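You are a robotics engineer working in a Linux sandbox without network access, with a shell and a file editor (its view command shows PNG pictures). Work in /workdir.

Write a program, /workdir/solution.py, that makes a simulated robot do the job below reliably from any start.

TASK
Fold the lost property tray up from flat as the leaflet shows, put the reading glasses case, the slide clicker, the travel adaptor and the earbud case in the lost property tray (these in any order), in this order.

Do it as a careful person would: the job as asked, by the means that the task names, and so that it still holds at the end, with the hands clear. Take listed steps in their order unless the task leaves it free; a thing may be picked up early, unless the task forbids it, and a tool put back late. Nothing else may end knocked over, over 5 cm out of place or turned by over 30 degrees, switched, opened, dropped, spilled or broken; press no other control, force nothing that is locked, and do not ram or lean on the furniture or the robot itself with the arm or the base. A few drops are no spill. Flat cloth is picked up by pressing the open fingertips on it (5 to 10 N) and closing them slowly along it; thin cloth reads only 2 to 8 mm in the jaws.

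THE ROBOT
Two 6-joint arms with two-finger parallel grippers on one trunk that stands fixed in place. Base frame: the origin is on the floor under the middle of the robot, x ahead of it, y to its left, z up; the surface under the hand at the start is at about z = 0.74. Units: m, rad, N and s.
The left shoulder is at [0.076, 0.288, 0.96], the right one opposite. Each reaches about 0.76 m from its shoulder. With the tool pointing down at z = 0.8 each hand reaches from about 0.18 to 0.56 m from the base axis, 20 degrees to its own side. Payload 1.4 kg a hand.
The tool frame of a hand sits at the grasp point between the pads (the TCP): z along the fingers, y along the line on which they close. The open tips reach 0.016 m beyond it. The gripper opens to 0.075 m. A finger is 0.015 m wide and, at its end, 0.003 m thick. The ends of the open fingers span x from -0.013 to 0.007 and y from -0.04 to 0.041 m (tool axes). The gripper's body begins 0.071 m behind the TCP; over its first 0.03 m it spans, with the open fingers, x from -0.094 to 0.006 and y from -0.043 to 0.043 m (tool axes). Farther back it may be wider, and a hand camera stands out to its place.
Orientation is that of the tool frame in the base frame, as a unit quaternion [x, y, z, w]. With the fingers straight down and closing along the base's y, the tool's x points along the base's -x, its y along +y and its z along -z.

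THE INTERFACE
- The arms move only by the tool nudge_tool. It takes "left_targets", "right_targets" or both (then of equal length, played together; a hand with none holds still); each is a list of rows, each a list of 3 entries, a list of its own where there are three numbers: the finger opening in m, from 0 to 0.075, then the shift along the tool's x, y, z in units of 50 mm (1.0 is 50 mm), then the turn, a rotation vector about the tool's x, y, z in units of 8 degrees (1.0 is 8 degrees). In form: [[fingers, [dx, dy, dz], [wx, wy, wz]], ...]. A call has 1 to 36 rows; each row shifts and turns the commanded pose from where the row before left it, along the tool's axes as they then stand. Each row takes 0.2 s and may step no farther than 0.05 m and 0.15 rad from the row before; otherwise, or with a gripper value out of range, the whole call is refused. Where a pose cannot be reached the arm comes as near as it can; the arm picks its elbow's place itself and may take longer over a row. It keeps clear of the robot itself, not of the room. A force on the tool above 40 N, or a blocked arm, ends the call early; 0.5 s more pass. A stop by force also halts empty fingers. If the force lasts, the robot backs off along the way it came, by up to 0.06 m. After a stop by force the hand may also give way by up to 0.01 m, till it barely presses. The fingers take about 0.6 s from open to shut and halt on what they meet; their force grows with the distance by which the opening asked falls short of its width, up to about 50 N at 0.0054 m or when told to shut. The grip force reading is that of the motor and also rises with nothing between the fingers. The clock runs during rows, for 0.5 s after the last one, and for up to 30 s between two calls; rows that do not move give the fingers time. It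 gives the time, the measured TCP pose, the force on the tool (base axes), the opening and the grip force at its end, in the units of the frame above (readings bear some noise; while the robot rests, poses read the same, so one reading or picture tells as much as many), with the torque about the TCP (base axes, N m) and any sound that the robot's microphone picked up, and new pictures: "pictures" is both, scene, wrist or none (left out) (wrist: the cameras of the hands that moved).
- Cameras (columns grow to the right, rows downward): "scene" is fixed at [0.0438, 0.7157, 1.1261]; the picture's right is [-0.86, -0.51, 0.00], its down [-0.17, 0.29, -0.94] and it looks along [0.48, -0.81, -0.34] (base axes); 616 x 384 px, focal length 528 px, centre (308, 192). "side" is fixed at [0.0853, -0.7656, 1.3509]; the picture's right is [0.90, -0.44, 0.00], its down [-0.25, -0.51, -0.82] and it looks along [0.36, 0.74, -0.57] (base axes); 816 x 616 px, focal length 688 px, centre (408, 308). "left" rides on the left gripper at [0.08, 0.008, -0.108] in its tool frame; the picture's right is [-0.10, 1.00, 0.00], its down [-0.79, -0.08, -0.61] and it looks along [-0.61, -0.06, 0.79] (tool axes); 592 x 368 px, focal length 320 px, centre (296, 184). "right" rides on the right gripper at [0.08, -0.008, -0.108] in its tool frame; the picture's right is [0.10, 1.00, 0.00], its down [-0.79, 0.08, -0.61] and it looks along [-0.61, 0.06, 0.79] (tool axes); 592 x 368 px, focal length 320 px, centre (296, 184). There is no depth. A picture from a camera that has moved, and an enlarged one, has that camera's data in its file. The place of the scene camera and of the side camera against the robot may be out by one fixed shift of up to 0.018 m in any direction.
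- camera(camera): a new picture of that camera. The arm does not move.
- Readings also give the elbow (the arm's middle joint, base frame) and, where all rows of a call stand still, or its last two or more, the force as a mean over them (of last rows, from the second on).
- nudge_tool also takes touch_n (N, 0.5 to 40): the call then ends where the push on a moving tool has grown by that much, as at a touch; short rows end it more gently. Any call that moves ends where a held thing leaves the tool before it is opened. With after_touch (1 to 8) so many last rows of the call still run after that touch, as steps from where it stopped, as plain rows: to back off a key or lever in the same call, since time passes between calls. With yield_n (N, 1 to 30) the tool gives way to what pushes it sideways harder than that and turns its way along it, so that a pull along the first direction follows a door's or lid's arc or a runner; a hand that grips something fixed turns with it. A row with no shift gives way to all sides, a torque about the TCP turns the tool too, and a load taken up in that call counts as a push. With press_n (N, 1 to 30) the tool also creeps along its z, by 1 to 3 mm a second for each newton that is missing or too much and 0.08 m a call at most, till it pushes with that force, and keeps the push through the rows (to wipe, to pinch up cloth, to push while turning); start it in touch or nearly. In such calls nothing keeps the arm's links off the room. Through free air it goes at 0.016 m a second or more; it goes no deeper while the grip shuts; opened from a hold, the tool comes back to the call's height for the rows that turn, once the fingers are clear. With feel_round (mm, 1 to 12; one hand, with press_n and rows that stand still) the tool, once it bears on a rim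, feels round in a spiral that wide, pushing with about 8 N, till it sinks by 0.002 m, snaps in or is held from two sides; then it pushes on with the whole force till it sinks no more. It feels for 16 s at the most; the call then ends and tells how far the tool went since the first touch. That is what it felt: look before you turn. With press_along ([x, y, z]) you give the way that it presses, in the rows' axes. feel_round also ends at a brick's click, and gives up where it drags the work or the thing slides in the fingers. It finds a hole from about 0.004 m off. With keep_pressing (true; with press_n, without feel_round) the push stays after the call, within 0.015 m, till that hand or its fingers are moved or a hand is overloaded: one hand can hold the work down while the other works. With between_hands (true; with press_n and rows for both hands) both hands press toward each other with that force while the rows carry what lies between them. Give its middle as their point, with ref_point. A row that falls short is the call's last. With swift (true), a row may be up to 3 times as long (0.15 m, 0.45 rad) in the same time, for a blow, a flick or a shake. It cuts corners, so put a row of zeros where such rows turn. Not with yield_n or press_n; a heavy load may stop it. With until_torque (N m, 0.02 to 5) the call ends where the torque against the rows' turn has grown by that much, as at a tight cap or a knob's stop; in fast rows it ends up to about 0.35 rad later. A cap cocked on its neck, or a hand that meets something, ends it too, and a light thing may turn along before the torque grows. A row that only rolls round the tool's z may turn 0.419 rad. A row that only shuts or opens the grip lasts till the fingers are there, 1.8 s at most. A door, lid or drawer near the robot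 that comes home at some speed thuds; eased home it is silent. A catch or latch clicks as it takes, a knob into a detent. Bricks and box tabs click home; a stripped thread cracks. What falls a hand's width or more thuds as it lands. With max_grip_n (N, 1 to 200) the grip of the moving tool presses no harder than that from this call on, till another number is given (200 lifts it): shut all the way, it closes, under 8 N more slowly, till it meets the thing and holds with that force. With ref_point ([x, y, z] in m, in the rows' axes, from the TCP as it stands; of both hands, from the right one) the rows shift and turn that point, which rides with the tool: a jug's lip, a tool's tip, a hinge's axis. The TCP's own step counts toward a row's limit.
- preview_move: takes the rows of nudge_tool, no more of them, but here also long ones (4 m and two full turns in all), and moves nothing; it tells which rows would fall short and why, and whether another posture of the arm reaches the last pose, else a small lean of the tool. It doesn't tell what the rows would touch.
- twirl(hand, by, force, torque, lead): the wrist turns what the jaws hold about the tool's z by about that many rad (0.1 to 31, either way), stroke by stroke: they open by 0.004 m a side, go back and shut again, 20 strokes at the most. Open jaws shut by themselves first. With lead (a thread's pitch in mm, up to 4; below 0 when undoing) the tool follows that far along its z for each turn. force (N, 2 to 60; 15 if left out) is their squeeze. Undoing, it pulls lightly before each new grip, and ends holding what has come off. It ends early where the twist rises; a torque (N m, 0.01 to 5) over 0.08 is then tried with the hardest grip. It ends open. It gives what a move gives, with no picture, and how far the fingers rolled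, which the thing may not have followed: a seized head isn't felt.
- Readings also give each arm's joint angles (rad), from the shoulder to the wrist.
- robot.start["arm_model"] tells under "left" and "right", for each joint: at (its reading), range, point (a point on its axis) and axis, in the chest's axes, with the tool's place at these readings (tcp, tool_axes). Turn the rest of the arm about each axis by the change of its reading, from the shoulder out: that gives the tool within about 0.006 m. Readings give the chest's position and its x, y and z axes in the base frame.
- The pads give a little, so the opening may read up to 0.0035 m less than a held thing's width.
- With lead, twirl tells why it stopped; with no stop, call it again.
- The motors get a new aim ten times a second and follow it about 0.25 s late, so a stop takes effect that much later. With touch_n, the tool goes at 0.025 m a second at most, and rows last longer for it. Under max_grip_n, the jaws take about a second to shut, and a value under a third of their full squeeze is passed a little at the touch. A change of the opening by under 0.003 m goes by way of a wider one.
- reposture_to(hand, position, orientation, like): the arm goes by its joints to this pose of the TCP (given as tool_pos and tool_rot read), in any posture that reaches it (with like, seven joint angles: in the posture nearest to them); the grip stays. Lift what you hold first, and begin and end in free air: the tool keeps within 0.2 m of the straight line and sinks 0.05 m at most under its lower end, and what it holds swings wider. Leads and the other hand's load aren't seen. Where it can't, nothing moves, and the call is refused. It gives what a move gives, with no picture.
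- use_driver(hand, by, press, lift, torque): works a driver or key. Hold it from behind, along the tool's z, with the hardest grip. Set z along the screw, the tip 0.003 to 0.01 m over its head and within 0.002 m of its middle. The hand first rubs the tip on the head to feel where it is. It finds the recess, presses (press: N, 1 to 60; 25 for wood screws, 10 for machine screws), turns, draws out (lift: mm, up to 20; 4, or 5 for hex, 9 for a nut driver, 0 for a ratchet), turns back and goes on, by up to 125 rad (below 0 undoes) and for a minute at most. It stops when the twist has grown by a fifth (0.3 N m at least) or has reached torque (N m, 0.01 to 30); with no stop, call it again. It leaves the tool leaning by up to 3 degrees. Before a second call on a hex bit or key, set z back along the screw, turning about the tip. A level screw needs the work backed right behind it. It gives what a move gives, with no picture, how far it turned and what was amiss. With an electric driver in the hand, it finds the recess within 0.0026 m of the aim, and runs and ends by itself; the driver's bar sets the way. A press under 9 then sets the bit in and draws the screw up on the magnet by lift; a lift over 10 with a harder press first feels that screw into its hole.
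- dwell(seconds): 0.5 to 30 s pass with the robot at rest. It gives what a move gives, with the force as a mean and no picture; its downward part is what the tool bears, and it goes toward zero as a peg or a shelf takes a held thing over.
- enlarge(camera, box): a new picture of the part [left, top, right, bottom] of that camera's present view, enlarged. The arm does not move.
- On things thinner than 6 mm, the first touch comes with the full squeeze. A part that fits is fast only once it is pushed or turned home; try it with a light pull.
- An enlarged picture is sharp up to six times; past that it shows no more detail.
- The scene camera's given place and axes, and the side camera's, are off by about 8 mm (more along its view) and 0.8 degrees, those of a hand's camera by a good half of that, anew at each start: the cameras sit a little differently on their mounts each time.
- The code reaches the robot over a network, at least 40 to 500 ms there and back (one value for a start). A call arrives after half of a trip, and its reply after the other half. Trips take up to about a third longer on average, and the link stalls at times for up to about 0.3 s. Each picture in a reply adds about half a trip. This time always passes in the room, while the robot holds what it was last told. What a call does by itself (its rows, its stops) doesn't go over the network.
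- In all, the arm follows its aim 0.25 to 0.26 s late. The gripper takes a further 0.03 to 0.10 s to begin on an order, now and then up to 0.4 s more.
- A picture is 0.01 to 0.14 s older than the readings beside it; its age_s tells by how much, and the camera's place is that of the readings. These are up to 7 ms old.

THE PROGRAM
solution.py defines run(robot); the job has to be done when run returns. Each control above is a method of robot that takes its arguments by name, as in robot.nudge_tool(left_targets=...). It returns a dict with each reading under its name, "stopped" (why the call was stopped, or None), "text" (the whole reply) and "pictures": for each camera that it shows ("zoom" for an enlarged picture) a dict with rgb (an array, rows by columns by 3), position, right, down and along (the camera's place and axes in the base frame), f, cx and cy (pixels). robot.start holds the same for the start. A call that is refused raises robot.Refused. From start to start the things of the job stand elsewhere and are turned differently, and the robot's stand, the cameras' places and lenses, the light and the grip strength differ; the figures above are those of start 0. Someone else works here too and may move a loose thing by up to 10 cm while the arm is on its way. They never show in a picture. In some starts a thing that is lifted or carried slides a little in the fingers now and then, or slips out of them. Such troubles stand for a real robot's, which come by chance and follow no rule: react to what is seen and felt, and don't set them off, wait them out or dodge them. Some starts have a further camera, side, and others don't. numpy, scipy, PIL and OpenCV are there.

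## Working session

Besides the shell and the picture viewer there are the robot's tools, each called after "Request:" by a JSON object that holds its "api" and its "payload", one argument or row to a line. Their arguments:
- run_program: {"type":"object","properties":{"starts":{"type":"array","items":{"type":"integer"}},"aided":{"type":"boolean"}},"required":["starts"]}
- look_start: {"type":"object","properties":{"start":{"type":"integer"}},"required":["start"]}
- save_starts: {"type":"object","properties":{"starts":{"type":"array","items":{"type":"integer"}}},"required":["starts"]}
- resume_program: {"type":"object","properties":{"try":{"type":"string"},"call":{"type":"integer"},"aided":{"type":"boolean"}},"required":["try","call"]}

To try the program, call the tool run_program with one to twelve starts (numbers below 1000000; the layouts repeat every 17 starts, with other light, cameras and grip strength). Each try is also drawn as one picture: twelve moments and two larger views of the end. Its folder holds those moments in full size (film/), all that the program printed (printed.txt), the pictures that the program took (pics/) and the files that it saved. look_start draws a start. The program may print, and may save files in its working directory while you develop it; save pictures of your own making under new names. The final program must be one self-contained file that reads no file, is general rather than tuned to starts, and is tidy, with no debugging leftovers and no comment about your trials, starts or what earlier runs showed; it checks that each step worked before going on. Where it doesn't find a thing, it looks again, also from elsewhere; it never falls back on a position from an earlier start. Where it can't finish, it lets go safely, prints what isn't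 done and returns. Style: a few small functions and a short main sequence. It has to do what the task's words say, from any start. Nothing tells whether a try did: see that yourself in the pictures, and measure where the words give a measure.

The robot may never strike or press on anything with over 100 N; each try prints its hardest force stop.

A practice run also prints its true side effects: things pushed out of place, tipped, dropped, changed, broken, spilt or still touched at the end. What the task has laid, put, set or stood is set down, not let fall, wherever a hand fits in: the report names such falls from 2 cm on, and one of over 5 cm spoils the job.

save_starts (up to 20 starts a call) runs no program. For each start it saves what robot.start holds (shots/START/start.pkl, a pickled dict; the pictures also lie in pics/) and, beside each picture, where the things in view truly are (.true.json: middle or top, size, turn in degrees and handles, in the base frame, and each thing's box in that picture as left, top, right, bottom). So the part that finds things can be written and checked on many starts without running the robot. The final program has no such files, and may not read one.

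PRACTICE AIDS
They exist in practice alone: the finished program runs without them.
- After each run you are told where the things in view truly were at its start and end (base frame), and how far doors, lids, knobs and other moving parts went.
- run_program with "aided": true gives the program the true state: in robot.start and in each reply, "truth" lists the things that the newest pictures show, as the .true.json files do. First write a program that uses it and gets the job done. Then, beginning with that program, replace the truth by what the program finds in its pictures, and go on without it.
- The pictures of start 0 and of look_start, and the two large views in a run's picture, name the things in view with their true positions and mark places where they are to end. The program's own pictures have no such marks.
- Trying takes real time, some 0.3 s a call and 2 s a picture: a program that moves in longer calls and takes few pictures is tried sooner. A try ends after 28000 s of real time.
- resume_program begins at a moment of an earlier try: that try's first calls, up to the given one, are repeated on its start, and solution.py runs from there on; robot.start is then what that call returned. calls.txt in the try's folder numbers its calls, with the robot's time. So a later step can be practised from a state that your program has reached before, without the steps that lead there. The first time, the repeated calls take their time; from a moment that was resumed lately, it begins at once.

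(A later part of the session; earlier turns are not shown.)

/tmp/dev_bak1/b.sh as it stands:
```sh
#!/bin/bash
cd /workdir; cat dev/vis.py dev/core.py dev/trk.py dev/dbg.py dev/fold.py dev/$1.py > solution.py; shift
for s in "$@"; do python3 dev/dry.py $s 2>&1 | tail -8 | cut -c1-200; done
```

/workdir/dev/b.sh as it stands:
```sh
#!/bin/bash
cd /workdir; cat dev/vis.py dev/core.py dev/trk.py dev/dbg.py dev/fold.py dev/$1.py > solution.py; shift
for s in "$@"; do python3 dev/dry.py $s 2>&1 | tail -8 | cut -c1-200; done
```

```bash
cd /workdir; ls; ls final; wc -l final/*.py; cat final/b.sh; ls runs | tail -12
```

```text
dev
final
pics
runs
shots
solution.py
start0
a_see.py
b.sh
b_arms.py
c_fold.py
d_items.py
dry.py
overlay.py
verbose.py
  455 final/a_see.py
  408 final/b_arms.py
  504 final/c_fold.py
  294 final/d_items.py
   51 final/dry.py
   81 final/overlay.py
    1 final/verbose.py
 1794 total
#!/bin/bash
# b.sh [overlay pieces...]: builds solution.py
cd /workdir/final; cat a_see.py b_arms.py c_fold.py d_items.py > ../solution.py; for f in "$@"; do cat $f.py >> ../solution.py; done
102_start30
102_start31
102_start32
102_start33
103_start34
103_start35
103_start39
103_start40
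103_start42
103_start44
103_start46
103_start49
```

```bash
cd /workdir/final; cat a_see.py
```

```text
"""Folds the lost property tray up from its flat blank and sets the four lost things down in it.

Tray frame: X across the tray (away from the robot), Y along it (to the left), z up from the table.
A pose on the table is (x, y, turn) in the base frame. Lengths are in metres unless said otherwise,
angles in degrees, joint angles in radians. `a` picks a long wall (+1 far, -1 near) and `side` an end
or a hand (+1 left, -1 right).
"""
from collections import namedtuple

import cv2
import numpy as np
from scipy.ndimage import map_coordinates
from scipy.spatial.transform import Rotation

TABLE = 0.74
HALF_CARD = 0.0015
FLOOR_X, FLOOR_Y, WALL = 0.0765, 0.1233, 0.0528
NEAR, FAR = ('wall', -1), ('wall', 1)
OPEN = 0.075
UP = np.array([0.0, 0.0, 1.0])
TIP = np.array([0.0, 0.0, 0.016])
DOWN = np.diag([-1.0, 1.0, -1.0])

# Length, width and height, and the place in the tray, where each thing lies with its length along Y.
Item = namedtuple('Item', 'size slot')
ITEMS = {
    'reading glasses case': Item((0.125, 0.052, 0.032), (-0.036, 0.040)),
    'slide clicker': Item((0.105, 0.034, 0.020), (0.044, -0.050)),
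    'earbud case': Item((0.060, 0.046, 0.024), (0.033, 0.057)),
    'travel adaptor': Item((0.054, 0.044, 0.038), (-0.024, -0.067)),
}


class Failed(Exception):
    """A step could not be done."""


def sin(angle):
    return np.sin(np.radians(angle))


def cos(angle):
    return np.cos(np.radians(angle))


def rot(vector):
    return cv2.Rodrigues(np.array(vector, float))[0]


def rot_y(angle):
    return rot([0, np.radians(angle), 0])


def rot_z(angle):
    return rot([0, 0, np.radians(angle)])


def rotvec(matrix):
    return Rotation.from_matrix(matrix).as_rotvec()


def norm(vector):
    return np.linalg.norm(vector)


# ---------------------------------------------------------------- the blank

Panel = namedtuple('Panel', 'parent hinge axis outline')


def tray_panels():
    """The panels of the flat blank, each hinged to its parent."""
    def panel(parent, hinge, axis, corners, flip=(1, 1)):
        outline = np.array(corners) * flip / 1000
        if cv2.contourArea(outline.astype(np.float32), True) < 0:
            outline = outline[::-1]
        return Panel(parent, np.array([*hinge, 0]) / 1000, np.array(axis, float),
                     np.c_[outline, np.zeros(len(outline))])

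    def mirrored(half):
        return half + [(-x, y) for x, y in half[::-1]]

    floor = mirrored([(76.5, -123.3), (76.5, 123.3)])
    wall = [(76.5, -120), (129.3, -120), (129.3, 120), (76.5, 120)]
    outer = mirrored([(77.5, 123.3), (77.5, 176.3)])
    top = mirrored([(73.5, 176.3), (73.3, 183)])
    inner = mirrored([(73.3, 183), (70.2, 233), (55, 233), (54, 236), (28, 236), (27, 233)])
    ear = [(79.5, 120), (127.5, 120), (123.7, 167), (111, 191.3), (82.8, 191.3), (79.5, 188)]
    panels = {'floor': panel(None, (0, 0), (0, 0, 1), floor)}
    for s in (1, -1):
        panels['wall', s] = panel('floor', (76.5 * s, 0), (0, -s, 0), wall, (s, 1))
        panels['outer', s] = panel('floor', (0, 123.3 * s), (s, 0, 0), outer, (1, s))
        panels['top', s] = panel(('outer', s), (0, 176.3 * s), (s, 0, 0), top, (1, s))
        panels['inner', s] = panel(('top', s), (0, 183 * s), (s, 0, 0), inner, (1, s))
        for side in (1, -1):
            panels['ear', s, side] = panel(('wall', s), (0, 119.9 * side), (side, 0, 0), ear, (s, side))
    return panels


def edge_samples(panels, step=0.005):
    """Panel number, place, direction and outward normal of points on the edges; the four slots last."""
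    rows = []
    for i, panel in enumerate(panels.values()):
        for p, q in zip(panel.outline, np.roll(panel.outline, -1, 0)):
            n, t = int(norm(q - p) / step), (q - p) / norm(q - p)
            rows += [[i, *(p + (k + 0.5) / n * (q - p)), *t, t[1], -t[0], 0] for k in range(n)]
    rows += [[0, 0.0402 * a, 0.1165 * side, 0, 1, 0, 0, 0, 1, 0] for a in (1, -1) for side in (1, -1)]
    rows = np.array(rows)
    return rows[:, 0].astype(int), rows[:, 1:4], rows[:, 4:7], rows[:, 7:10]


PANELS = tray_panels()
CREASES = list(PANELS)[1:]
EDGE_PANEL, EDGE_POINT, EDGE_ALONG, EDGE_OUT = edge_samples(PANELS)


def tray_shape(pose, folds):
    """Axes and origin of every panel, given the tray's pose and the angles of its creases."""
    frames = {'floor': (rot_z(pose[2]), np.array([pose[0], pose[1], TABLE + HALF_CARD]))}
    for name in CREASES:
        parent, hinge, axis, _ = PANELS[name]
        axes, origin = frames[parent]
        fold = rot(axis * np.radians(folds.get(name, 0)))
        frames[name] = axes @ fold, origin + axes @ (hinge - fold @ hinge)
    return tuple(np.array(part) for part in zip(*frames.values()))


def outlines(shape, lift=0.0):
    return [(panel.outline + lift * UP) @ axes.T + origin for panel, axes, origin in zip(PANELS.values(), *shape)]


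def edge_points(shape, index, face):
    """Edge samples in the base frame, on the upper (+1) or lower (-1) face of the card."""
    axes, origins = (part[EDGE_PANEL[index]] for part in shape)
    return np.einsum('nij,nj->ni', axes, EDGE_POINT[index] + np.outer(face, HALF_CARD * UP)) + origins


# ---------------------------------------------------------------- seeing the tray

def camera_of(pic):
    return np.array(pic['position']), np.array([pic['right'], pic['down'], pic['along']]).T


def depth(cam, points):
    return (points - cam[0]) @ cam[1][:, 2]


def project(pic, cam, points):
    d = (points - cam[0]) @ cam[1]
    return d[..., :2] / np.maximum(d[..., 2:], 0.01) * pic['f'] + [pic['cx'] - 0.5, pic['cy'] - 0.5]


def pixels(image, uv, order=0, **options):
    return map_coordinates(image, np.moveaxis(uv, -1, 0)[::-1], order=order, **options)


def table_view(pic, cam, images, points):
    """The images as they appear on a grid of points in the room."""
    uv, ahead = project(pic, cam, points).astype(np.float32), depth(cam, points) > 0.05
    return [cv2.remap(np.float32(image), uv[..., 0], uv[..., 1], cv2.INTER_LINEAR) * ahead for image in images]


def table_grid(corner, shape, cell, height=0.0):
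    x, y = np.indices(shape) * cell
    return np.dstack([x + corner[0], y + corner[1], np.full(shape, TABLE + height)])


def grow(mask, size):
    return cv2.dilate(mask.astype(np.uint8), np.ones((size, size), np.uint8)) > 0


def tints(rgb):
    """Log ratios red to green and green to blue, and brightness."""
    image = cv2.GaussianBlur(rgb.astype(np.float32), (0, 0), 0.7) + 3
    log = np.log(image)
    return log[..., 0] - log[..., 1], log[..., 1] - log[..., 2], image.max(2)


def lightness(rgb):
    return np.log(rgb.astype(np.float32).sum(2) + 30)


CARD_TINT = np.array([0.16, 0.22])
Classes = namedtuple('Classes', 'card ground light red')


def classify(pic):
    """Which pixels are card and which are background."""
    if 'classes' not in pic:
        red, green, value = tints(pic['rgb'])
        learnt = pic['arm'].tint if 'arm' in pic else None
        if learnt is None:
            pale = (value > 90) & (red + green < 0.42) & (red + green > 0.05)
            cast = (np.median(red[pale]), np.median(green[pale])) if pale.sum() > 2000 else (0.05, 0.2)
            tint, low = CARD_TINT + cast, -0.08
        else:
            tint, low = learnt, -0.05
        red, green = red - tint[0], green - tint[1]
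        card = (red > low) & (red < 0.18) & (red + green > -0.18) & (green > -0.14) & (value > 42)
        ground = ~card & (red < low) & (value > 62)
        if learnt is not None:
            ground = (ground | (value < 42)) & ~pic['arm'].blind
        pic['classes'] = Classes(card, ground, lightness(pic['rgb']), red)
    return pic['classes']


def silhouette(pic, cam, shape, first=0):
    mask = np.zeros(pic['rgb'].shape[:2], np.uint8)
    for lift in (-HALF_CARD, 0, HALF_CARD):
        for outline in outlines(shape, lift)[first:]:
            corners = np.clip(project(pic, cam, outline) * 16, -3e5, 3e5)
            cv2.fillPoly(mask, [corners.round().astype(np.int32)], 1, shift=4)
    return mask


def visible_edges(pic, cam, shape):
    """The edge samples on the model's silhouette: index, face, pixel and outward normal."""
    index = np.arange(len(EDGE_PANEL))
    upper, lower, middle = (edge_points(shape, index, np.full(len(index), face)) for face in (1, -1, 0))
    along, out = (project(pic, cam, middle + 0.002 * np.einsum('nij,nj->ni', shape[0][EDGE_PANEL], way))
                  - project(pic, cam, middle) for way in (EDGE_ALONG, EDGE_OUT))
    normal = np.c_[along[:, 1], -along[:, 0]] / (np.linalg.norm(along, axis=1)[:, None] + 1e-9)
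    normal *= np.sign((normal * out).sum(1))[:, None]
    upper, lower = project(pic, cam, upper), project(pic, cam, lower)
    face = np.sign(((upper - lower) * normal).sum(1))
    uv = np.where(face[:, None] > 0, upper, lower)
    covered = silhouette(pic, cam, shape)
    free = (uv > 2).all(1) & (uv < np.array(covered.shape[::-1]) - 3).all(1) & (depth(cam, middle) > 0.04)
    for distance in (2.5, 5):
        free &= pixels(covered, uv + distance * normal) == 0
    return index[free], face[free], uv[free], normal[free]


def match_edges(pic, cam, shape, reach):
    """Where the picture has the silhouette's samples, sought up to `reach` pixels along their normals."""
    classes = classify(pic)
    index, face, uv, normal = visible_edges(pic, cam, shape)
    w = max(3, reach // 3)
    steps = np.arange(-reach - w - 3, reach + w + 3)
    line = uv[:, None] + steps[None, :, None] * normal[:, None]
    card, ground = (np.cumsum(pixels(np.float32(mask), line), 1) for mask in classes[:2])
    j = np.arange(w + 3, len(steps) - w - 3)
    inside, outside = (card[:, j - 2] - card[:, j - 2 - w]) / w, (ground[:, j + w] - ground[:, j]) / w
    both = np.minimum(inside, outside)
    best = (both + 0.2 * (inside + outside) - (ground[:, j] - ground[:, j - 2]) / 8
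            - 0.15 * np.abs(steps[j]) / reach).argmax(1)
    good = both[np.arange(len(index)), best] > 0.6
    fine = steps[j[best]][:, None] + np.arange(-3, 3.6, 0.5)
    light = pixels(classes.light, uv[:, None] + fine[..., None] * normal[:, None], 1, mode='nearest')
    slope = np.maximum(np.diff(light, axis=1) * np.sign(light[:, -1:] - light[:, :1] + 0.1), 0) ** 3 + 1e-12
    shift = (slope * (fine[:, 1:] - 0.25)).sum(1) / slope.sum(1)
    return index[good], face[good], (uv + shift[:, None] * normal)[good], normal[good]


def soft_mask(corners, size):
    mask = cv2.fillPoly(np.zeros(4 * size[::-1], np.float32), [((corners + 0.375) * 4).round().astype(np.int32)], 1)
    return cv2.resize(mask, None, fx=0.25, fy=0.25, interpolation=cv2.INTER_AREA)


def match_slots(pic, cam, shape, reach):
    """Where the picture has the slots in the tray's floor."""
    classes, hidden, r = classify(pic), silhouette(pic, cam, shape, 1), min(reach + 2, 20)
    signs = np.array([(1, 1, 1), (-1, 1, 1), (-1, -1, 1), (1, -1, 1)])
    for i in range(len(EDGE_PANEL) - 4, len(EDGE_PANEL)):
        inner, outer = (project(pic, cam, (EDGE_POINT[i] + signs * (x, y, HALF_CARD)) @ shape[0][0].T + shape[1][0])
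                        for x, y in ((0.0157, 0.0022), (0.021, 0.0045)))
        low, high = np.floor(outer.min(0)).astype(int), np.ceil(outer.max(0)).astype(int) + 1
        if (low < r).any() or (high + r > hidden.shape[::-1]).any() or pixels(hidden, inner).any():
            continue
        slot = soft_mask(inner - low, high - low)
        if slot.sum() < 20:
            continue
        ring = soft_mask(outer - low, high - low) - slot
        slot, ring, part = slot / slot.sum(), ring / ring.sum(), np.s_[low[1] - r:high[1] + r, low[0] - r:high[0] + r]
        score = cv2.matchTemplate(np.float32(np.clip(-classes.red[part], 0, 0.16)), slot - ring, cv2.TM_CCORR)
        score *= cv2.matchTemplate(np.float32(classes.card[part]), ring, cv2.TM_CCORR) > 0.6
        if score.max() >= 0.04:
            peak = np.maximum(score - 0.85 * score.max(), 0)
            uv = inner.mean(0) - r + [(peak * k).sum() / peak.sum() for k in np.indices(peak.shape)[::-1]]
            yield np.full(8, i), np.ones(8), np.tile(uv, (8, 1)), np.tile(np.eye(2), (4, 1))


def match(pic, cam, shape, reach):
    return [np.concatenate(k) for k in zip(match_edges(pic, cam, shape, reach), *match_slots(pic, cam, shape, reach))]


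def linearise(function, x, sigma):
    value = function(x)
    return value, np.array([(function(x + 0.01 * step) - value) / 0.01 for step in np.diag(sigma)]).T


def fit(pics, model, x, sigma, reaches, prior=None, extra=lambda x: np.zeros(0)):
    """Robust fit of model(x) = (tray shape, cameras) to the pictures; gives x and the edges that agree."""
    prior = x if prior is None else prior
    for reach in reaches:
        shape, cams = model(x)
        matches = [match(pic, cam, shape, reach) for pic, cam in zip(pics, cams)]

        def residuals(x):
            shape, cams = model(x)
            return np.concatenate([((project(pic, cam, edge_points(shape, index, face)) - uv) * normal).sum(1)
                                   for pic, cam, (index, face, uv, normal) in zip(pics, cams, matches)])

        (r, jac), (r_extra, jac_extra) = linearise(residuals, x, sigma), linearise(extra, x, sigma)
        step, scale = np.zeros(len(x)), max(0.8, reach / 6)
        for width in (3, 3, 1, 1, 1, 1, 1, 1):
            weight = 1 / (1 + ((r + jac @ step) / (scale * width)) ** 2) / (2 * scale) ** 2
            step = -np.linalg.solve(jac.T @ (weight[:, None] * jac) + jac_extra.T @ jac_extra + np.eye(len(x)),
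                                    jac.T @ (weight * r) + jac_extra.T @ r_extra + (x - prior) / sigma)
        x = x + step * sigma
    return x, (np.abs(residuals(x)) < 1.5).sum()


def mismatch(pics, cams, shape):
    """Pixels that speak against the model, for each card pixel that it explains."""
    agree = against = 0
    for pic, cam in zip(pics, cams):
        card, ground = classify(pic)[:2]
        model = silhouette(pic, cam, shape) > 0
        agree += (card & model).sum()
        against += (ground & model).sum() + (card & grow(model, 31) & ~model).sum()
    return against / (agree + 1)


def rough_pose(pics, folds):
    """The best place for the tray's outline anywhere on the table."""
    cell, flat = 0.005, outlines(tray_shape(np.zeros(3), folds))
    grid = table_grid((0, -0.65), (190, 260), cell, 0.6 * (np.vstack(flat)[:, 2].mean() - TABLE))
    votes = np.zeros(grid.shape[:2], np.float32)
    for pic in pics:
        card, ground = table_view(pic, pic.get('cam') or camera_of(pic), classify(pic)[:2], grid)
        votes += card - ground
    found = []
    for turn in range(-90, 90, 2):
        mask = np.zeros((121, 121), np.uint8)
        for outline in flat:
            cv2.fillPoly(mask, [((outline @ rot_z(turn).T)[:, 1::-1] / cell + 60).round().astype(np.int32)], 1)
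        scores = cv2.filter2D(votes, -1, 2 * np.float32(mask) - grow(mask, 13), borderType=cv2.BORDER_CONSTANT)
        _, score, _, (j, i) = cv2.minMaxLoc(scores)
        found.append((score, *grid[i, j, :2], turn))
    return np.array(max(found)[1:], float)


def fit_tray(pics, pose, folds, free, reaches):
    """Mismatch, pose and creases of the tray in hand pictures, the last of which fixes the frame."""
    loose = [c for c in CREASES if c not in free
             and (folds.get(c, 0) > 5 or c[0] == 'ear' and folds.get(('wall', c[1]), 0) > 55)]
    creases = [*free, *loose]

    def folds_of(x):
        return {**folds, **dict(zip(creases, x[3:]))}

    def model(x):
        cams = []
        for pic, slack in zip(pics, x[3 + len(creases):].reshape(-1, 6)):
            turn, (place, axes) = rot(slack[3:]), pic['cam']
            cams.append((pic['pivot'] + slack[:3] + turn @ (place - pic['pivot']), turn @ axes))
        return tray_shape(x[:3], folds_of(x)), cams

    sigma = np.r_[0.015, 0.015, 4, [12] * len(free), [4] * len(loose),
                  [0.006, 0.006, 0.005, 0.02, 0.02, 0.02] * (len(pics) - 1), 0.0003, 0.0003, 0.004, 0.02, 0.02, 0.004]
    x = fit(pics, model, np.r_[pose, [folds.get(c, 0) for c in creases], np.zeros(6 * len(pics))], sigma, reaches)[0]
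    shape, cams = model(x)
    return mismatch(pics, cams, shape), x[:3], folds_of(x)


# ---------------------------------------------------------------- seeing the things and the table

def marks(pic):
    """Per pixel: in sight, pale like the table, textured, and coloured like each of the things."""
    if 'marks' not in pic:
        red, green, value = tints(pic['rgb'])
        cast, seen = pic['arm'].tint - CARD_TINT, ~pic['arm'].blind
        red, green = red - cast[0], green - cast[1]
        pale = seen & (np.abs(red) < 0.08) & (np.abs(green) < 0.13)
        level = np.percentile(value[pale], 75) if pale.any() else 150
        pale &= value > 0.5 * level
        plain, light = ~grow(~pale, 9), cv2.GaussianBlur(lightness(pic['rgb']), (0, 0), 1.2)
        ridges = np.abs(light - cv2.GaussianBlur(light, (0, 0), 3))
        pic['marks'] = {
            'seen': seen, 'pale': pale, 'plain': plain, 'light': light, 'bare': pale | seen & classify(pic).card,
            'busy': plain * np.clip(ridges / 0.012 - 0.5, 0, 1),
            'earbud case': pale,
            'travel adaptor': seen & (red < -0.25) & (green < -0.25),
            'reading glasses case': seen & (red > 0.45) & (green < 0.3),
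            'slide clicker': seen & (value < 0.55 * level) & (np.abs(red) < 0.12) & (np.abs(green + 0.04) < 0.2)}
    return pic['marks']


def marks_on(pic, grid, *keys):
    return table_view(pic, pic['cam'], [marks(pic)[key] for key in keys], grid)


def likeness(pic, name, grid, cell, turns, on_card):
    """For each turn, how well the thing's outline fits at each point of the grid.

    The earbud case is as pale as the table, so there it is told by its edges and not by its colour.
    """
    length, width, _ = ITEMS[name].size
    seen, colour, bare, plain, busy, light = marks_on(pic, grid, 'seen', name, 'bare', 'plain', 'busy', 'light')
    n = int((length / 2 + 0.035) / cell)
    x, y = (np.indices((2 * n + 1, 2 * n + 1)) - n) * cell
    slope_x, slope_y = np.gradient(light, cell * 1000) * plain

    def band(distance, low, high):
        return np.clip((distance - low) / cell + 0.5, 0, 1) * np.clip((high - distance) / cell + 0.5, 0, 1)

    def mean(image, mask):
        return cv2.filter2D(np.float32(image), -1, np.float32(mask / mask.sum()), borderType=cv2.BORDER_CONSTANT)

    for turn in turns:
        u, v = x * cos(turn) + y * sin(turn), y * cos(turn) - x * sin(turn)
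        du, dv = np.abs(u) - length / 2 + 0.008, np.abs(v) - width / 2 + 0.008
        out = np.hypot(np.maximum(du, 0), np.maximum(dv, 0)) + np.minimum(np.maximum(du, dv), 0) - 0.008
        if name == 'earbud case' and not on_card:
            ends = np.clip((np.abs(slope_x * cos(turn) + slope_y * sin(turn))
                            - np.abs(slope_y * cos(turn) - slope_x * sin(turn))) / 0.02, -1, 1)
            edges = [mean(edge, band(s * p - a / 2, -0.003, 0.003) * band(q, 0.006 - b / 2, b / 2 - 0.006))
                     for edge, p, q, a, b in ((ends, u, v, length, width), (-ends, v, u, width, length))
                     for s in (1, -1)]
            yield (0.8 * (np.mean(edges, axis=0) + np.min(edges, axis=0))
                   - 1.5 * mean(busy, band(out, 0.015, 0.035)) - mean(seen - colour, band(out, -1, 0.004)))
        else:
            yield (mean(1.5 * colour - 0.5 * seen, band(out, -1, 0)) - mean(colour, band(out, 0.002, 0.016))
                   - 0.7 * mean(seen - bare, band(out, 0.01, 0.03)) - 0.25 * mean(1 - seen, band(out, 0, 0.02)))


def candidates(pics, name, middle, half, cell=0.003, step=10, on_card=False, count=1):
    """The likeliest (score, pose) of a thing within `half` of `middle`, the best first."""
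    length, _, height = ITEMS[name].size
    pad, turns = int(0.1 / cell), range(-90, 90, step)
    shape = tuple((2 * np.array(half) / cell).astype(int) + 2 * pad)
    grid = table_grid(np.subtract(middle, half) - pad * cell, shape, cell, 0.55 * height)
    scores = np.array([list(likeness(pic, name, grid, cell, turns, on_card)) for pic in pics])
    views = sum(cv2.blur(marks_on(pic, grid, 'seen')[0], (int(length / cell),) * 2) for pic in pics)
    scores = ((scores.max(0) + scores.sum(0) / np.maximum(views, 1)) / 2)[:, pad:-pad, pad:-pad]
    grid, found = grid[pad:-pad, pad:-pad, :2], []
    for _ in range(count):
        k, i, j = np.unravel_index(scores.argmax(), scores.shape)
        found.append((scores[k, i, j], np.r_[grid[i, j], turns[k]]))
        scores[:, np.linalg.norm(grid - grid[i, j], axis=2) < 0.1] = -9
    return found


def table_bounds(pics):
    """The x of the table's near edge and the y of its right and left edges."""
    grid = table_grid((0.15, -0.8), (130, 400), 0.004)
    seen, bare = np.sum([marks_on(pic, grid, 'seen', 'bare') for pic in pics], axis=0)
    x, y = grid[:, 0, 0], grid[0, :, 1]
    votes = (2 * bare - seen) / np.maximum(seen, 1)
    near = np.cumsum(votes[:, np.abs(np.abs(y) - 0.38) < 0.12].sum(1)).argmin()
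    across = np.cumsum(votes[near:].sum(0))
    return x[near], y[across.argmin()], y[across.argmax()]
```

```bash
cd /workdir/final; cat b_arms.py
```

```text
# ---------------------------------------------------------------- the arms

JOINTS = [0, 1, 3, 4, 5, 6]
STIFFNESS = np.array([76, 76, 76, 10.5, 10.5, 11])       # of the motors, N m per rad
SAG = np.radians([0, 0.1, 0.05, 0.75, 1.0, 0])           # unseen bend per N m of the arm's weight
FLEX = np.radians([0.1, 0.1, 0.05, 0.75, 1.0, 0.5])      # unseen bend per N m of outside load
NO_LOAD = np.zeros(6)

# A true tool pose, the finger opening (None keeps it) and the force and torque to exert there.
Way = namedtuple('Way', 'point axes gap load', defaults=(None, NO_LOAD))


def tool_axes(yaw=0, lean_x=0, lean_y=0):
    """Fingers down with the camera looking along yaw, then leant so that they point along x and y."""
    return rot(np.radians([lean_y, -lean_x, 0])) @ rot_z(yaw) @ DOWN


class Arm:
    """Kinematics of one soft arm: what it is told, what it reads and where its tool truly is."""

    def __init__(self, name, start):
        model, chest = start['arm_model'][name], np.array(start['chest position'])
        self.name, self.side = name, 1 if name == 'left' else -1
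        self.rest = np.array(model['at'])[JOINTS]
        self.low, self.high = np.array(model['range'])[JOINTS].T
        self.pivots = np.array(model['point'])[JOINTS] + chest
        self.hinges = [axis / norm(axis) for axis in np.array(model['axis'])[JOINTS]]
        self.tool = np.array(model['tcp']) + chest, Rotation.from_matrix(np.array(model['tool_axes']).T).as_matrix()
        self.errors = np.zeros(12)                       # joint offsets, then the camera's shift and turn
        self.tint = self.blind = None
        self.read(start)
        self.gap = min(OPEN, self.width)
        self.resync()

    def forward(self, q):
        """Tool point and axes, and each joint's point and axis."""
        turn, shift, pivots, hinges = np.eye(3), np.zeros(3), [], []
        for pivot, hinge, angle in zip(self.pivots, self.hinges, q - self.rest):
            pivots.append(turn @ pivot + shift)
            hinges.append(turn @ hinge)
            joint = rot(hinge * angle)
            turn, shift = turn @ joint, shift + turn @ (pivot - joint @ pivot)
        return turn @ self.tool[0] + shift, turn @ self.tool[1], np.array(pivots), np.array(hinges)

    def jacobian(self, q):
        point, _, pivots, hinges = self.forward(q)
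        return np.vstack([np.cross(hinges, point - pivots).T, hinges.T])

    def offset(self, point, axes, q, weight):
        """The step from the tool at q to a pose, and its Jacobian, with turns weighted."""
        here, turned, pivots, hinges = self.forward(q)
        return (np.r_[point - here, weight * rotvec(axes @ turned.T)],
                np.vstack([np.cross(hinges, here - pivots).T, weight * hinges.T]))

    def inverse(self, point, axes, q):
        for _ in range(30):
            miss, jac = self.offset(point, axes, q, 0.2)
            if norm(miss) < 1e-5:
                return q
            step = np.linalg.solve(jac.T @ jac + 1e-5 * np.eye(6), jac.T @ miss)
            q = q + step * min(1, 0.4 / np.abs(step).max())
        return None

    def sag(self, q):
        point, axes, pivots, hinges = self.forward(q)
        torque = np.zeros(6)
        for middle, mass, n in (((pivots[1] + pivots[2]) / 2, 1.4, 2), ((pivots[2] + pivots[3]) / 2, 1.0, 3),
                                (pivots[4], 0.8, 4), (point + axes @ [-0.044, 0, -0.11], 0.9, 6)):
            torque[:n] += (hinges[:n] * np.cross(middle - pivots[:n], -9.8 * mass * UP)).sum(1)
        return SAG * torque

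    def read(self, reply):
        self.reading = (np.array(reply[self.name + '_tool_pos']),
                        Rotation.from_quat(reply[self.name + '_tool_rot']).as_matrix())
        rounded = np.array(reply[self.name + '_joint angles'])[JOINTS]
        exact = self.inverse(*self.reading, rounded)
        self.q = rounded if exact is None else exact
        self.width, self.grip = reply[self.name + '_finger_gap'], reply[self.name + '_grip_force']

    def resync(self):
        """After a stop the command starts afresh from the reading."""
        self.command, self.aim, self.trim, self.load = self.reading, self.q, np.zeros(6), NO_LOAD
        self.goal = self.true()

    def true(self):
        bend = FLEX * STIFFNESS * (self.aim + self.trim - self.q) * self.load.any()
        return self.forward(self.q + self.sag(self.q) + self.errors[:6] - bend)[:2]

    def aim_for(self, q, load):
        """The joint command that brings the arm truly to q while it exerts the load."""
        return q - self.errors[:6] - self.sag(q) + (1 / STIFFNESS + FLEX) * (self.jacobian(q).T @ load)

    def solve(self, way, seed=None, margin=0.02):
        q = self.inverse(way.point, way.axes, self.aim if seed is None else seed)
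        if q is None:
            return None
        q = self.aim_for(q, way.load)
        return q if (q > self.low + margin).all() and (q < self.high - margin).all() else None

    def reaches(self, way, margin=0.08):
        return self.solve(way, self.rest, margin) is not None

    def nearest(self, way, seed):
        """The joint command for a pose, or for one close by if that lies just out of reach."""
        q = self.solve(way, seed)
        if q is not None:
            return q
        low, high = self.low + 0.06, self.high - 0.06
        q = np.clip(seed + self.errors[:6] + self.sag(seed), low, high)
        for _ in range(40):
            miss, jac = self.offset(way.point, way.axes, q, 0.06)
            pull = jac.T @ miss
            jac[:, (q <= low) & (pull < 0) | (q >= high) & (pull > 0)] = 0
            q = np.clip(q + np.linalg.solve(jac.T @ jac + 3e-4 * np.eye(6), jac.T @ miss), low, high)
        if norm(miss) > 0.025:
            raise Failed(f'the {self.name} hand cannot reach {np.round(way.point, 2)}')
        return np.clip(self.aim_for(q, way.load), self.low + 0.02, self.high - 0.02)

    def line(self, ways, step, turn):
        """Joint commands along straight lines through the ways, and the last of the ways."""
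        last, q, path = Way(*self.goal, self.gap, self.load), self.aim, []
        for way in ways:
            way = way._replace(gap=last.gap if way.gap is None else way.gap)
            shift, spin, load = way.point - last.point, rotvec(way.axes @ last.axes.T), way.load - last.load
            n = int(np.ceil(max(1, norm(load) / 3.5, norm(load[3:]) / 0.4, norm(shift) / step, norm(spin) / turn)))
            for f in np.arange(1, n + 1) / n:
                q = self.nearest(Way(last.point + f * shift, rot(f * spin) @ last.axes, None, last.load + f * load), q)
                path.append((q, way.gap))
            last = way
        return path, last

    def split(self, path):
        """The joint path in steps that fit a row."""
        steps, last, pose = [], self.aim, self.command
        for q, gap in path:
            for n in range(1, 99):
                parts = np.linspace(last, q, n + 1)[1:]
                poses = [pose] + [self.forward(part + self.trim) for part in parts]
                if all(norm(a[0] - b[0]) < 0.045 and norm(rotvec(a[1].T @ b[1])) < 0.14
                       for a, b in zip(poses, poses[1:])):
                    break
            steps += [(part, gap) for part in parts]
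            last, pose = q, poses[-1]
        return steps

    def row(self, q, gap):
        point, axes = self.command
        self.command, self.aim, self.gap = self.forward(q + self.trim)[:2], q, gap
        return [float(np.clip(gap, 0, OPEN)), (axes.T @ (self.command[0] - point) / 0.05).round(6).tolist(),
                (rotvec(axes.T @ self.command[1]) / np.radians(8)).round(6).tolist()]

    def lean_into(self, bias, target, before, tolerance, limit):
        """Adds to `bias` the push that brings the tool to the target; True if it is there already."""
        here = self.true()[0]
        miss = target - here
        if norm(miss) < tolerance:
            return True
        gain = max(0.8, 0.008 / norm(miss)) if norm(here - before) < 0.0015 else 0.8
        jac = self.jacobian(self.q)[:3]
        bias[:3] = np.clip(bias[:3] + gain * np.linalg.solve(jac / STIFFNESS @ jac.T, miss), -limit, limit)
        return False

    def home(self):
        return Way(np.array([0.27, 0.3 * self.side, 0.96]), DOWN, OPEN)


def hand_camera(pic, errors, slack=0):
    """The true tool pose and the true camera of a hand's picture."""
    (point, axes), (place, view) = pic['tool'], camera_of(pic)
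    tool = pic['arm'].forward(pic['q'] + errors[:6] + slack)[:2]
    return tool, (tool[0] + tool[1] @ (axes.T @ (place - point) + errors[6:9]),
                  tool[1] @ rot(errors[9:]) @ axes.T @ view)


class Rig:
    """The robot, and what is known so far of the tray, the table and the things."""

    def __init__(self, robot):
        self.robot, self.reply = robot, robot.start
        self.arms = [Arm(name, robot.start) for name in ('left', 'right')]
        self.pose, self.folds, self.bounds, self.spots = None, {}, None, {}
        self.stops = self.clicks = 0

    def arm_at(self, y):
        return self.arms[int(y < 0)]

    def other(self, arm):
        return self.arm_at(-arm.side)

    def world(self, x, y, z):
        return np.array([*self.pose[:2], TABLE]) + rot_z(self.pose[2]) @ [x, y, z]

    def local(self, point):
        return rot_z(-self.pose[2]) @ (point - [*self.pose[:2], TABLE])

    def tip(self, arm, offset=TIP):
        point, axes = arm.true()
        return self.local(point + axes @ offset)

    def at(self, place, axes, gap, offset=TIP, push=(0, 0, 0), twist=(0, 0, 0)):
        """The way that has the tool's point `offset` at a place and pushes there, all in the tray's frame."""
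        tray = rot_z(self.pose[2])
        reach, force = tray @ axes @ offset, tray @ push
        return Way(self.world(*place) - reach, tray @ axes, gap, np.r_[force, tray @ twist + np.cross(reach, force)])

    def play(self, paths, hold=0, pictures='none', **options):
        """Sends joint paths as rows; False if the robot stopped short."""
        paths = {arm: arm.split(path) for arm, path in paths.items()}
        n = max(map(len, paths.values())) + hold
        rows = {arm.name + '_targets': [arm.row(*step) for step in path + path[-1:] * (n - len(path))]
                for arm, path in paths.items()}
        for i in range(0, n, 36):
            self.reply = self.robot.nudge_tool(**{key: part[i:i + 36] for key, part in rows.items()},
                                               pictures=pictures if i + 36 >= n else 'none', **options)
            self.clicks += str(self.reply.get('heard')).count('click')
            for arm in self.arms:
                arm.read(self.reply)
            if self.reply['stopped'] or any('out of reach' in key or 'short' in key for key in self.reply):
                for arm in self.arms:
                    arm.resync()
                self.stops += 1
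                return False
        return True

    def go_all(self, plans, step=0.03, turn=0.11, **options):
        lines = {arm: arm.line(ways, step, turn) for arm, ways in plans.items()}
        for arm, (_, last) in lines.items():
            arm.goal, arm.load = last[:2], last.load
        return self.play({arm: path for arm, (path, _) in lines.items()}, **options)

    def go(self, arm, *ways, **options):
        """Along straight lines."""
        return self.go_all({arm: ways}, **options)

    def swing_all(self, ways, **options):
        ends = {arm: arm.nearest(way._replace(load=NO_LOAD), arm.aim) for arm, way in ways.items()}
        for arm, way in ways.items():
            arm.goal, arm.trim, arm.load = way[:2], np.zeros(6), NO_LOAD
        return self.play({arm: [(ends[arm], way.gap)] for arm, way in ways.items()}, **options)

    def swing(self, arm, way, **options):
        """By the joints, through free air."""
        return self.swing_all({arm: way}, **options)

    def home(self, *arms):
        return self.swing_all({arm: arm.home() for arm in arms or self.arms}, max_grip_n=200)

    def rise(self, arm, height, gap=None):
        return self.go(arm, Way(arm.goal[0] + height * UP, arm.goal[1], gap))

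    def settle(self, arm, tolerance=0.001):
        """Works off the lag that the joints' friction leaves."""
        for _ in range(3):
            if norm(arm.forward(arm.q)[0] - arm.forward(arm.aim)[0]) <= tolerance:
                return
            arm.trim = np.clip(arm.trim + arm.aim - arm.q, -0.012, 0.012)
            self.play({arm: [(arm.aim, arm.gap)]})

    def picture(self, camera):
        return self.robot.camera(camera=camera)['pictures'][camera]

    def photo(self, arm, way):
        self.swing(arm, way, hold=2, pictures='wrist')
        pic = self.reply.get('pictures', {}).get(arm.name) or self.picture(arm.name)
        pic.update(arm=arm, q=arm.q + arm.sag(arm.q), gap=arm.width, tool=arm.forward(arm.q)[:2])
        (pic['pivot'], _), pic['cam'] = hand_camera(pic, arm.errors)
        return pic


# ---------------------------------------------------------------- looking

def view(target, distance, yaw, lean):
    """The way whose camera, leant off straight down, has the target in the clear part of its picture."""
    axes = rot_z(yaw) @ rot_y(20 - lean) @ DOWN
    sight = np.array([0.08, 0, -0.108]) + distance * np.array([-sin(20), 0, cos(20)])
    return Way(target - axes @ sight, axes, OPEN)


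def safe_view(arm, target, distance, yaw, leans=(10, 20, 30, 40, 50)):
    """A view within reach that keeps the hand off the table, the robot and the leaflet."""
    for way in (view(target, distance - less, yaw, lean) for less in (0, 0.03, 0.06, -0.06, -0.12) for lean in leans):
        if way.point[2] > TABLE + 0.1 and 0.17 < way.point[0] < 0.53 and arm.reaches(way):
            return way
    return arm.home()


def fingertip_pixel(rgb, uv, half=45):
    """The tip of the dark finger near a pixel, or None."""
    left, top = int(uv[0] - half), int(uv[1] - half)
    value = np.float32(rgb[top:top + 2 * half + 15, left:left + 2 * half].max(2))
    value = cv2.resize(value, None, fx=3, fy=3, interpolation=cv2.INTER_LINEAR)
    labels = cv2.connectedComponents((value < 62).astype(np.uint8))[1]
    if not labels[-1].any():
        return None
    rows, columns = np.nonzero(labels == np.bincount(labels[-1][labels[-1] > 0]).argmax())
    first = rows.min()
    if first < 9 or first > len(value) - 30 or np.ptp(columns[rows < first + 24]) > 45:
        return None
    profile = value[first - 9:first + 15, int(columns[rows < first + 9].mean())]
    row = first - 9 + np.interp(-(profile[0] + profile[-1]) / 2, -np.minimum.accumulate(profile), np.arange(24))
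    tip = columns[(rows > row + 3) & (rows < row + 9)]
    return np.array([left + (tip.mean() - 1) / 3, top + (row - 1) / 3]) if len(tip) else None


def fingertip_marks(pics):
    """(picture, tool point, pixel) of the fingertips in one hand's pictures."""
    pic, steady = pics[0], np.percentile([p['rgb'] for p in pics], 65, axis=0)
    for sign in (1, -1):
        tip = np.array([0.0055, sign * (pic['gap'] / 2 + 0.0015), 0.0155])
        uv = fingertip_pixel(steady, project(pic, camera_of(pic), pic['tool'][0] + pic['tool'][1] @ tip))
        if uv is not None:
            yield pic, tip, uv


def gripper_mask(pics):
    """The part of a hand's picture that its open gripper fills."""
    value = np.max([tints(pic['rgb'])[2] for pic in pics], axis=0)
    labels = cv2.connectedComponents((value < 0.55 * np.median(value[:100])).astype(np.uint8))[1]
    return np.maximum.accumulate(grow(np.isin(labels, labels[-1]) & (labels > 0), 9), axis=0)


def calibrate(rig, pics):
    """Fits the blank's pose with the errors of both arms and their cameras; False if they do not agree."""
    own = {arm: [pic for pic in pics if pic['arm'] is arm] for arm in rig.arms}
    tips = [mark for arm in rig.arms for mark in fingertip_marks(own[arm])]

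    def errors(x, arm):
        return x[3:27].reshape(2, 12)[rig.arms.index(arm)]

    def model(x):
        slack = x[27:].reshape(-1, 6) if len(x) > 27 else np.zeros(len(pics))
        return tray_shape(x[:3], {}), [hand_camera(p, errors(x, p['arm']), s)[1] for p, s in zip(pics, slack)]

    def tip_residuals(x):
        seen = [(pic, tip, uv, *hand_camera(pic, errors(x, pic['arm']))) for pic, tip, uv in tips]
        return np.ravel([project(pic, cam, tool[0] + tool[1] @ tip) - uv for pic, tip, uv, tool, cam in seen]) / 0.7

    sigma = np.r_[0.02, 0.02, 4, [0.008, 0.015, 0.015, 0.05, 0.035, 0.035, *[0.005] * 3, *[0.009] * 3] * 2]
    play = np.tile(np.radians([0.15, 0.1, 0.1, 0.3, 0.3, 0.25]), len(pics))
    prior = np.r_[rig.pose, np.zeros(24 + len(play))]
    x = fit(pics, model, prior[:27], sigma, (45, 45, 30, 20, 12), extra=tip_residuals)[0]
    x, agreeing = fit(pics, model, np.r_[x, 0 * play], np.r_[sigma, play], (8, 4), prior, tip_residuals)
    shape, cams = model(x)
    if agreeing < 0.7 * sum(len(visible_edges(pic, cam, shape)[0]) for pic, cam in zip(pics, cams)) or agreeing < 500:
        return False
    rig.pose = x[:3]
    for arm in rig.arms:
        card = [np.dstack(tints(pic['rgb'])[:2])[(silhouette(pic, cam, shape) > 0) & classify(pic).card]
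                for pic, cam in zip(pics, cams) if pic['arm'] is arm]
        arm.errors, arm.tint = errors(x, arm), np.median(np.concatenate(card), axis=0)
        arm.blind, arm.goal = gripper_mask(own[arm]), arm.true()
    return True


def survey(rig):
    """Finds the blank, and calibrates both hands on it."""
    pics = list(rig.robot.start['pictures'].values())
    for _ in range(4):
        rig.pose, pics = rough_pose(pics, {}), []
        rig.home()
        for arm in rig.arms:
            for x, y, distance, yaw in ((0, 0.13, 0.34, -5), (0, 0.05, 0.33, -45), (0, 0.1, 0.3, -85),
                                        (-0.03, 0.17, 0.26, -45), (0.04, 0.17, 0.26, 10)):
                pics.append(rig.photo(arm, safe_view(arm, rig.world(x, y * arm.side, 0), distance, yaw * arm.side)))
            rig.home(arm)
        if calibrate(rig, pics):
            return
        pics = [rig.picture(camera) for camera in rig.robot.start['pictures']]
    raise Failed('the blank was not found')


def overview(rig, arm, x=0):
    ways = (view(rig.world(x, 0.15 * arm.side, 0.02), distance, rig.pose[2] + yaw * arm.side, lean)
            for distance, lean in ((0.31, 45), (0.29, 38), (0.27, 30), (0.24, 22)) for yaw in (-90, -75, -60, -40))
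    return rig.photo(arm, next(filter(arm.reaches, ways), arm.home()))


def side_views(rig, arm):
    """Pictures of the table on one hand's side."""
    pics = [rig.photo(arm, safe_view(arm, np.array([x, 0.38 * arm.side, TABLE]), 0.38, yaw * arm.side, (0, 10, 20, 30)))
            for x, yaw in ((0.25, 0), (0.4, -20), (0.55, 10))]
    rig.home(arm)
    return pics


def observe(rig, pics, free=(), guesses=((),), doubt=0.07):
    """Updates the tray's pose and the free creases; where the tray is not as expected, it is sought anew."""
    def best(pose, reaches):
        return min((fit_tray(pics, pose, {**rig.folds, **dict(zip(free, guess))}, free, reaches) for guess in guesses),
                   key=lambda found: found[0])

    fits, arm = [best(rig.pose, (30, 18, 9, 4))], pics[-1]['arm']
    if fits[0][0] > doubt:
        fits.append(best(rough_pose(pics, rig.folds), (45, 30, 18, 9, 4)))
    if min(found[0] for found in fits) > doubt + 0.2:
        rig.pose = rough_pose(side_views(rig, arm) + side_views(rig, rig.other(arm)), rig.folds)
        pics = [overview(rig, arm)]
        fits.append(best(rig.pose, (45, 30, 18, 9, 4)))
    miss, rig.pose, rig.folds = min(fits, key=lambda found: found[0])
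    if miss > doubt + 0.3:
        raise Failed('the tray is not to be seen')


def look(rig, arm, free=(), guesses=((),)):
    observe(rig, [overview(rig, arm)], free, guesses)
    rig.home(arm)
```

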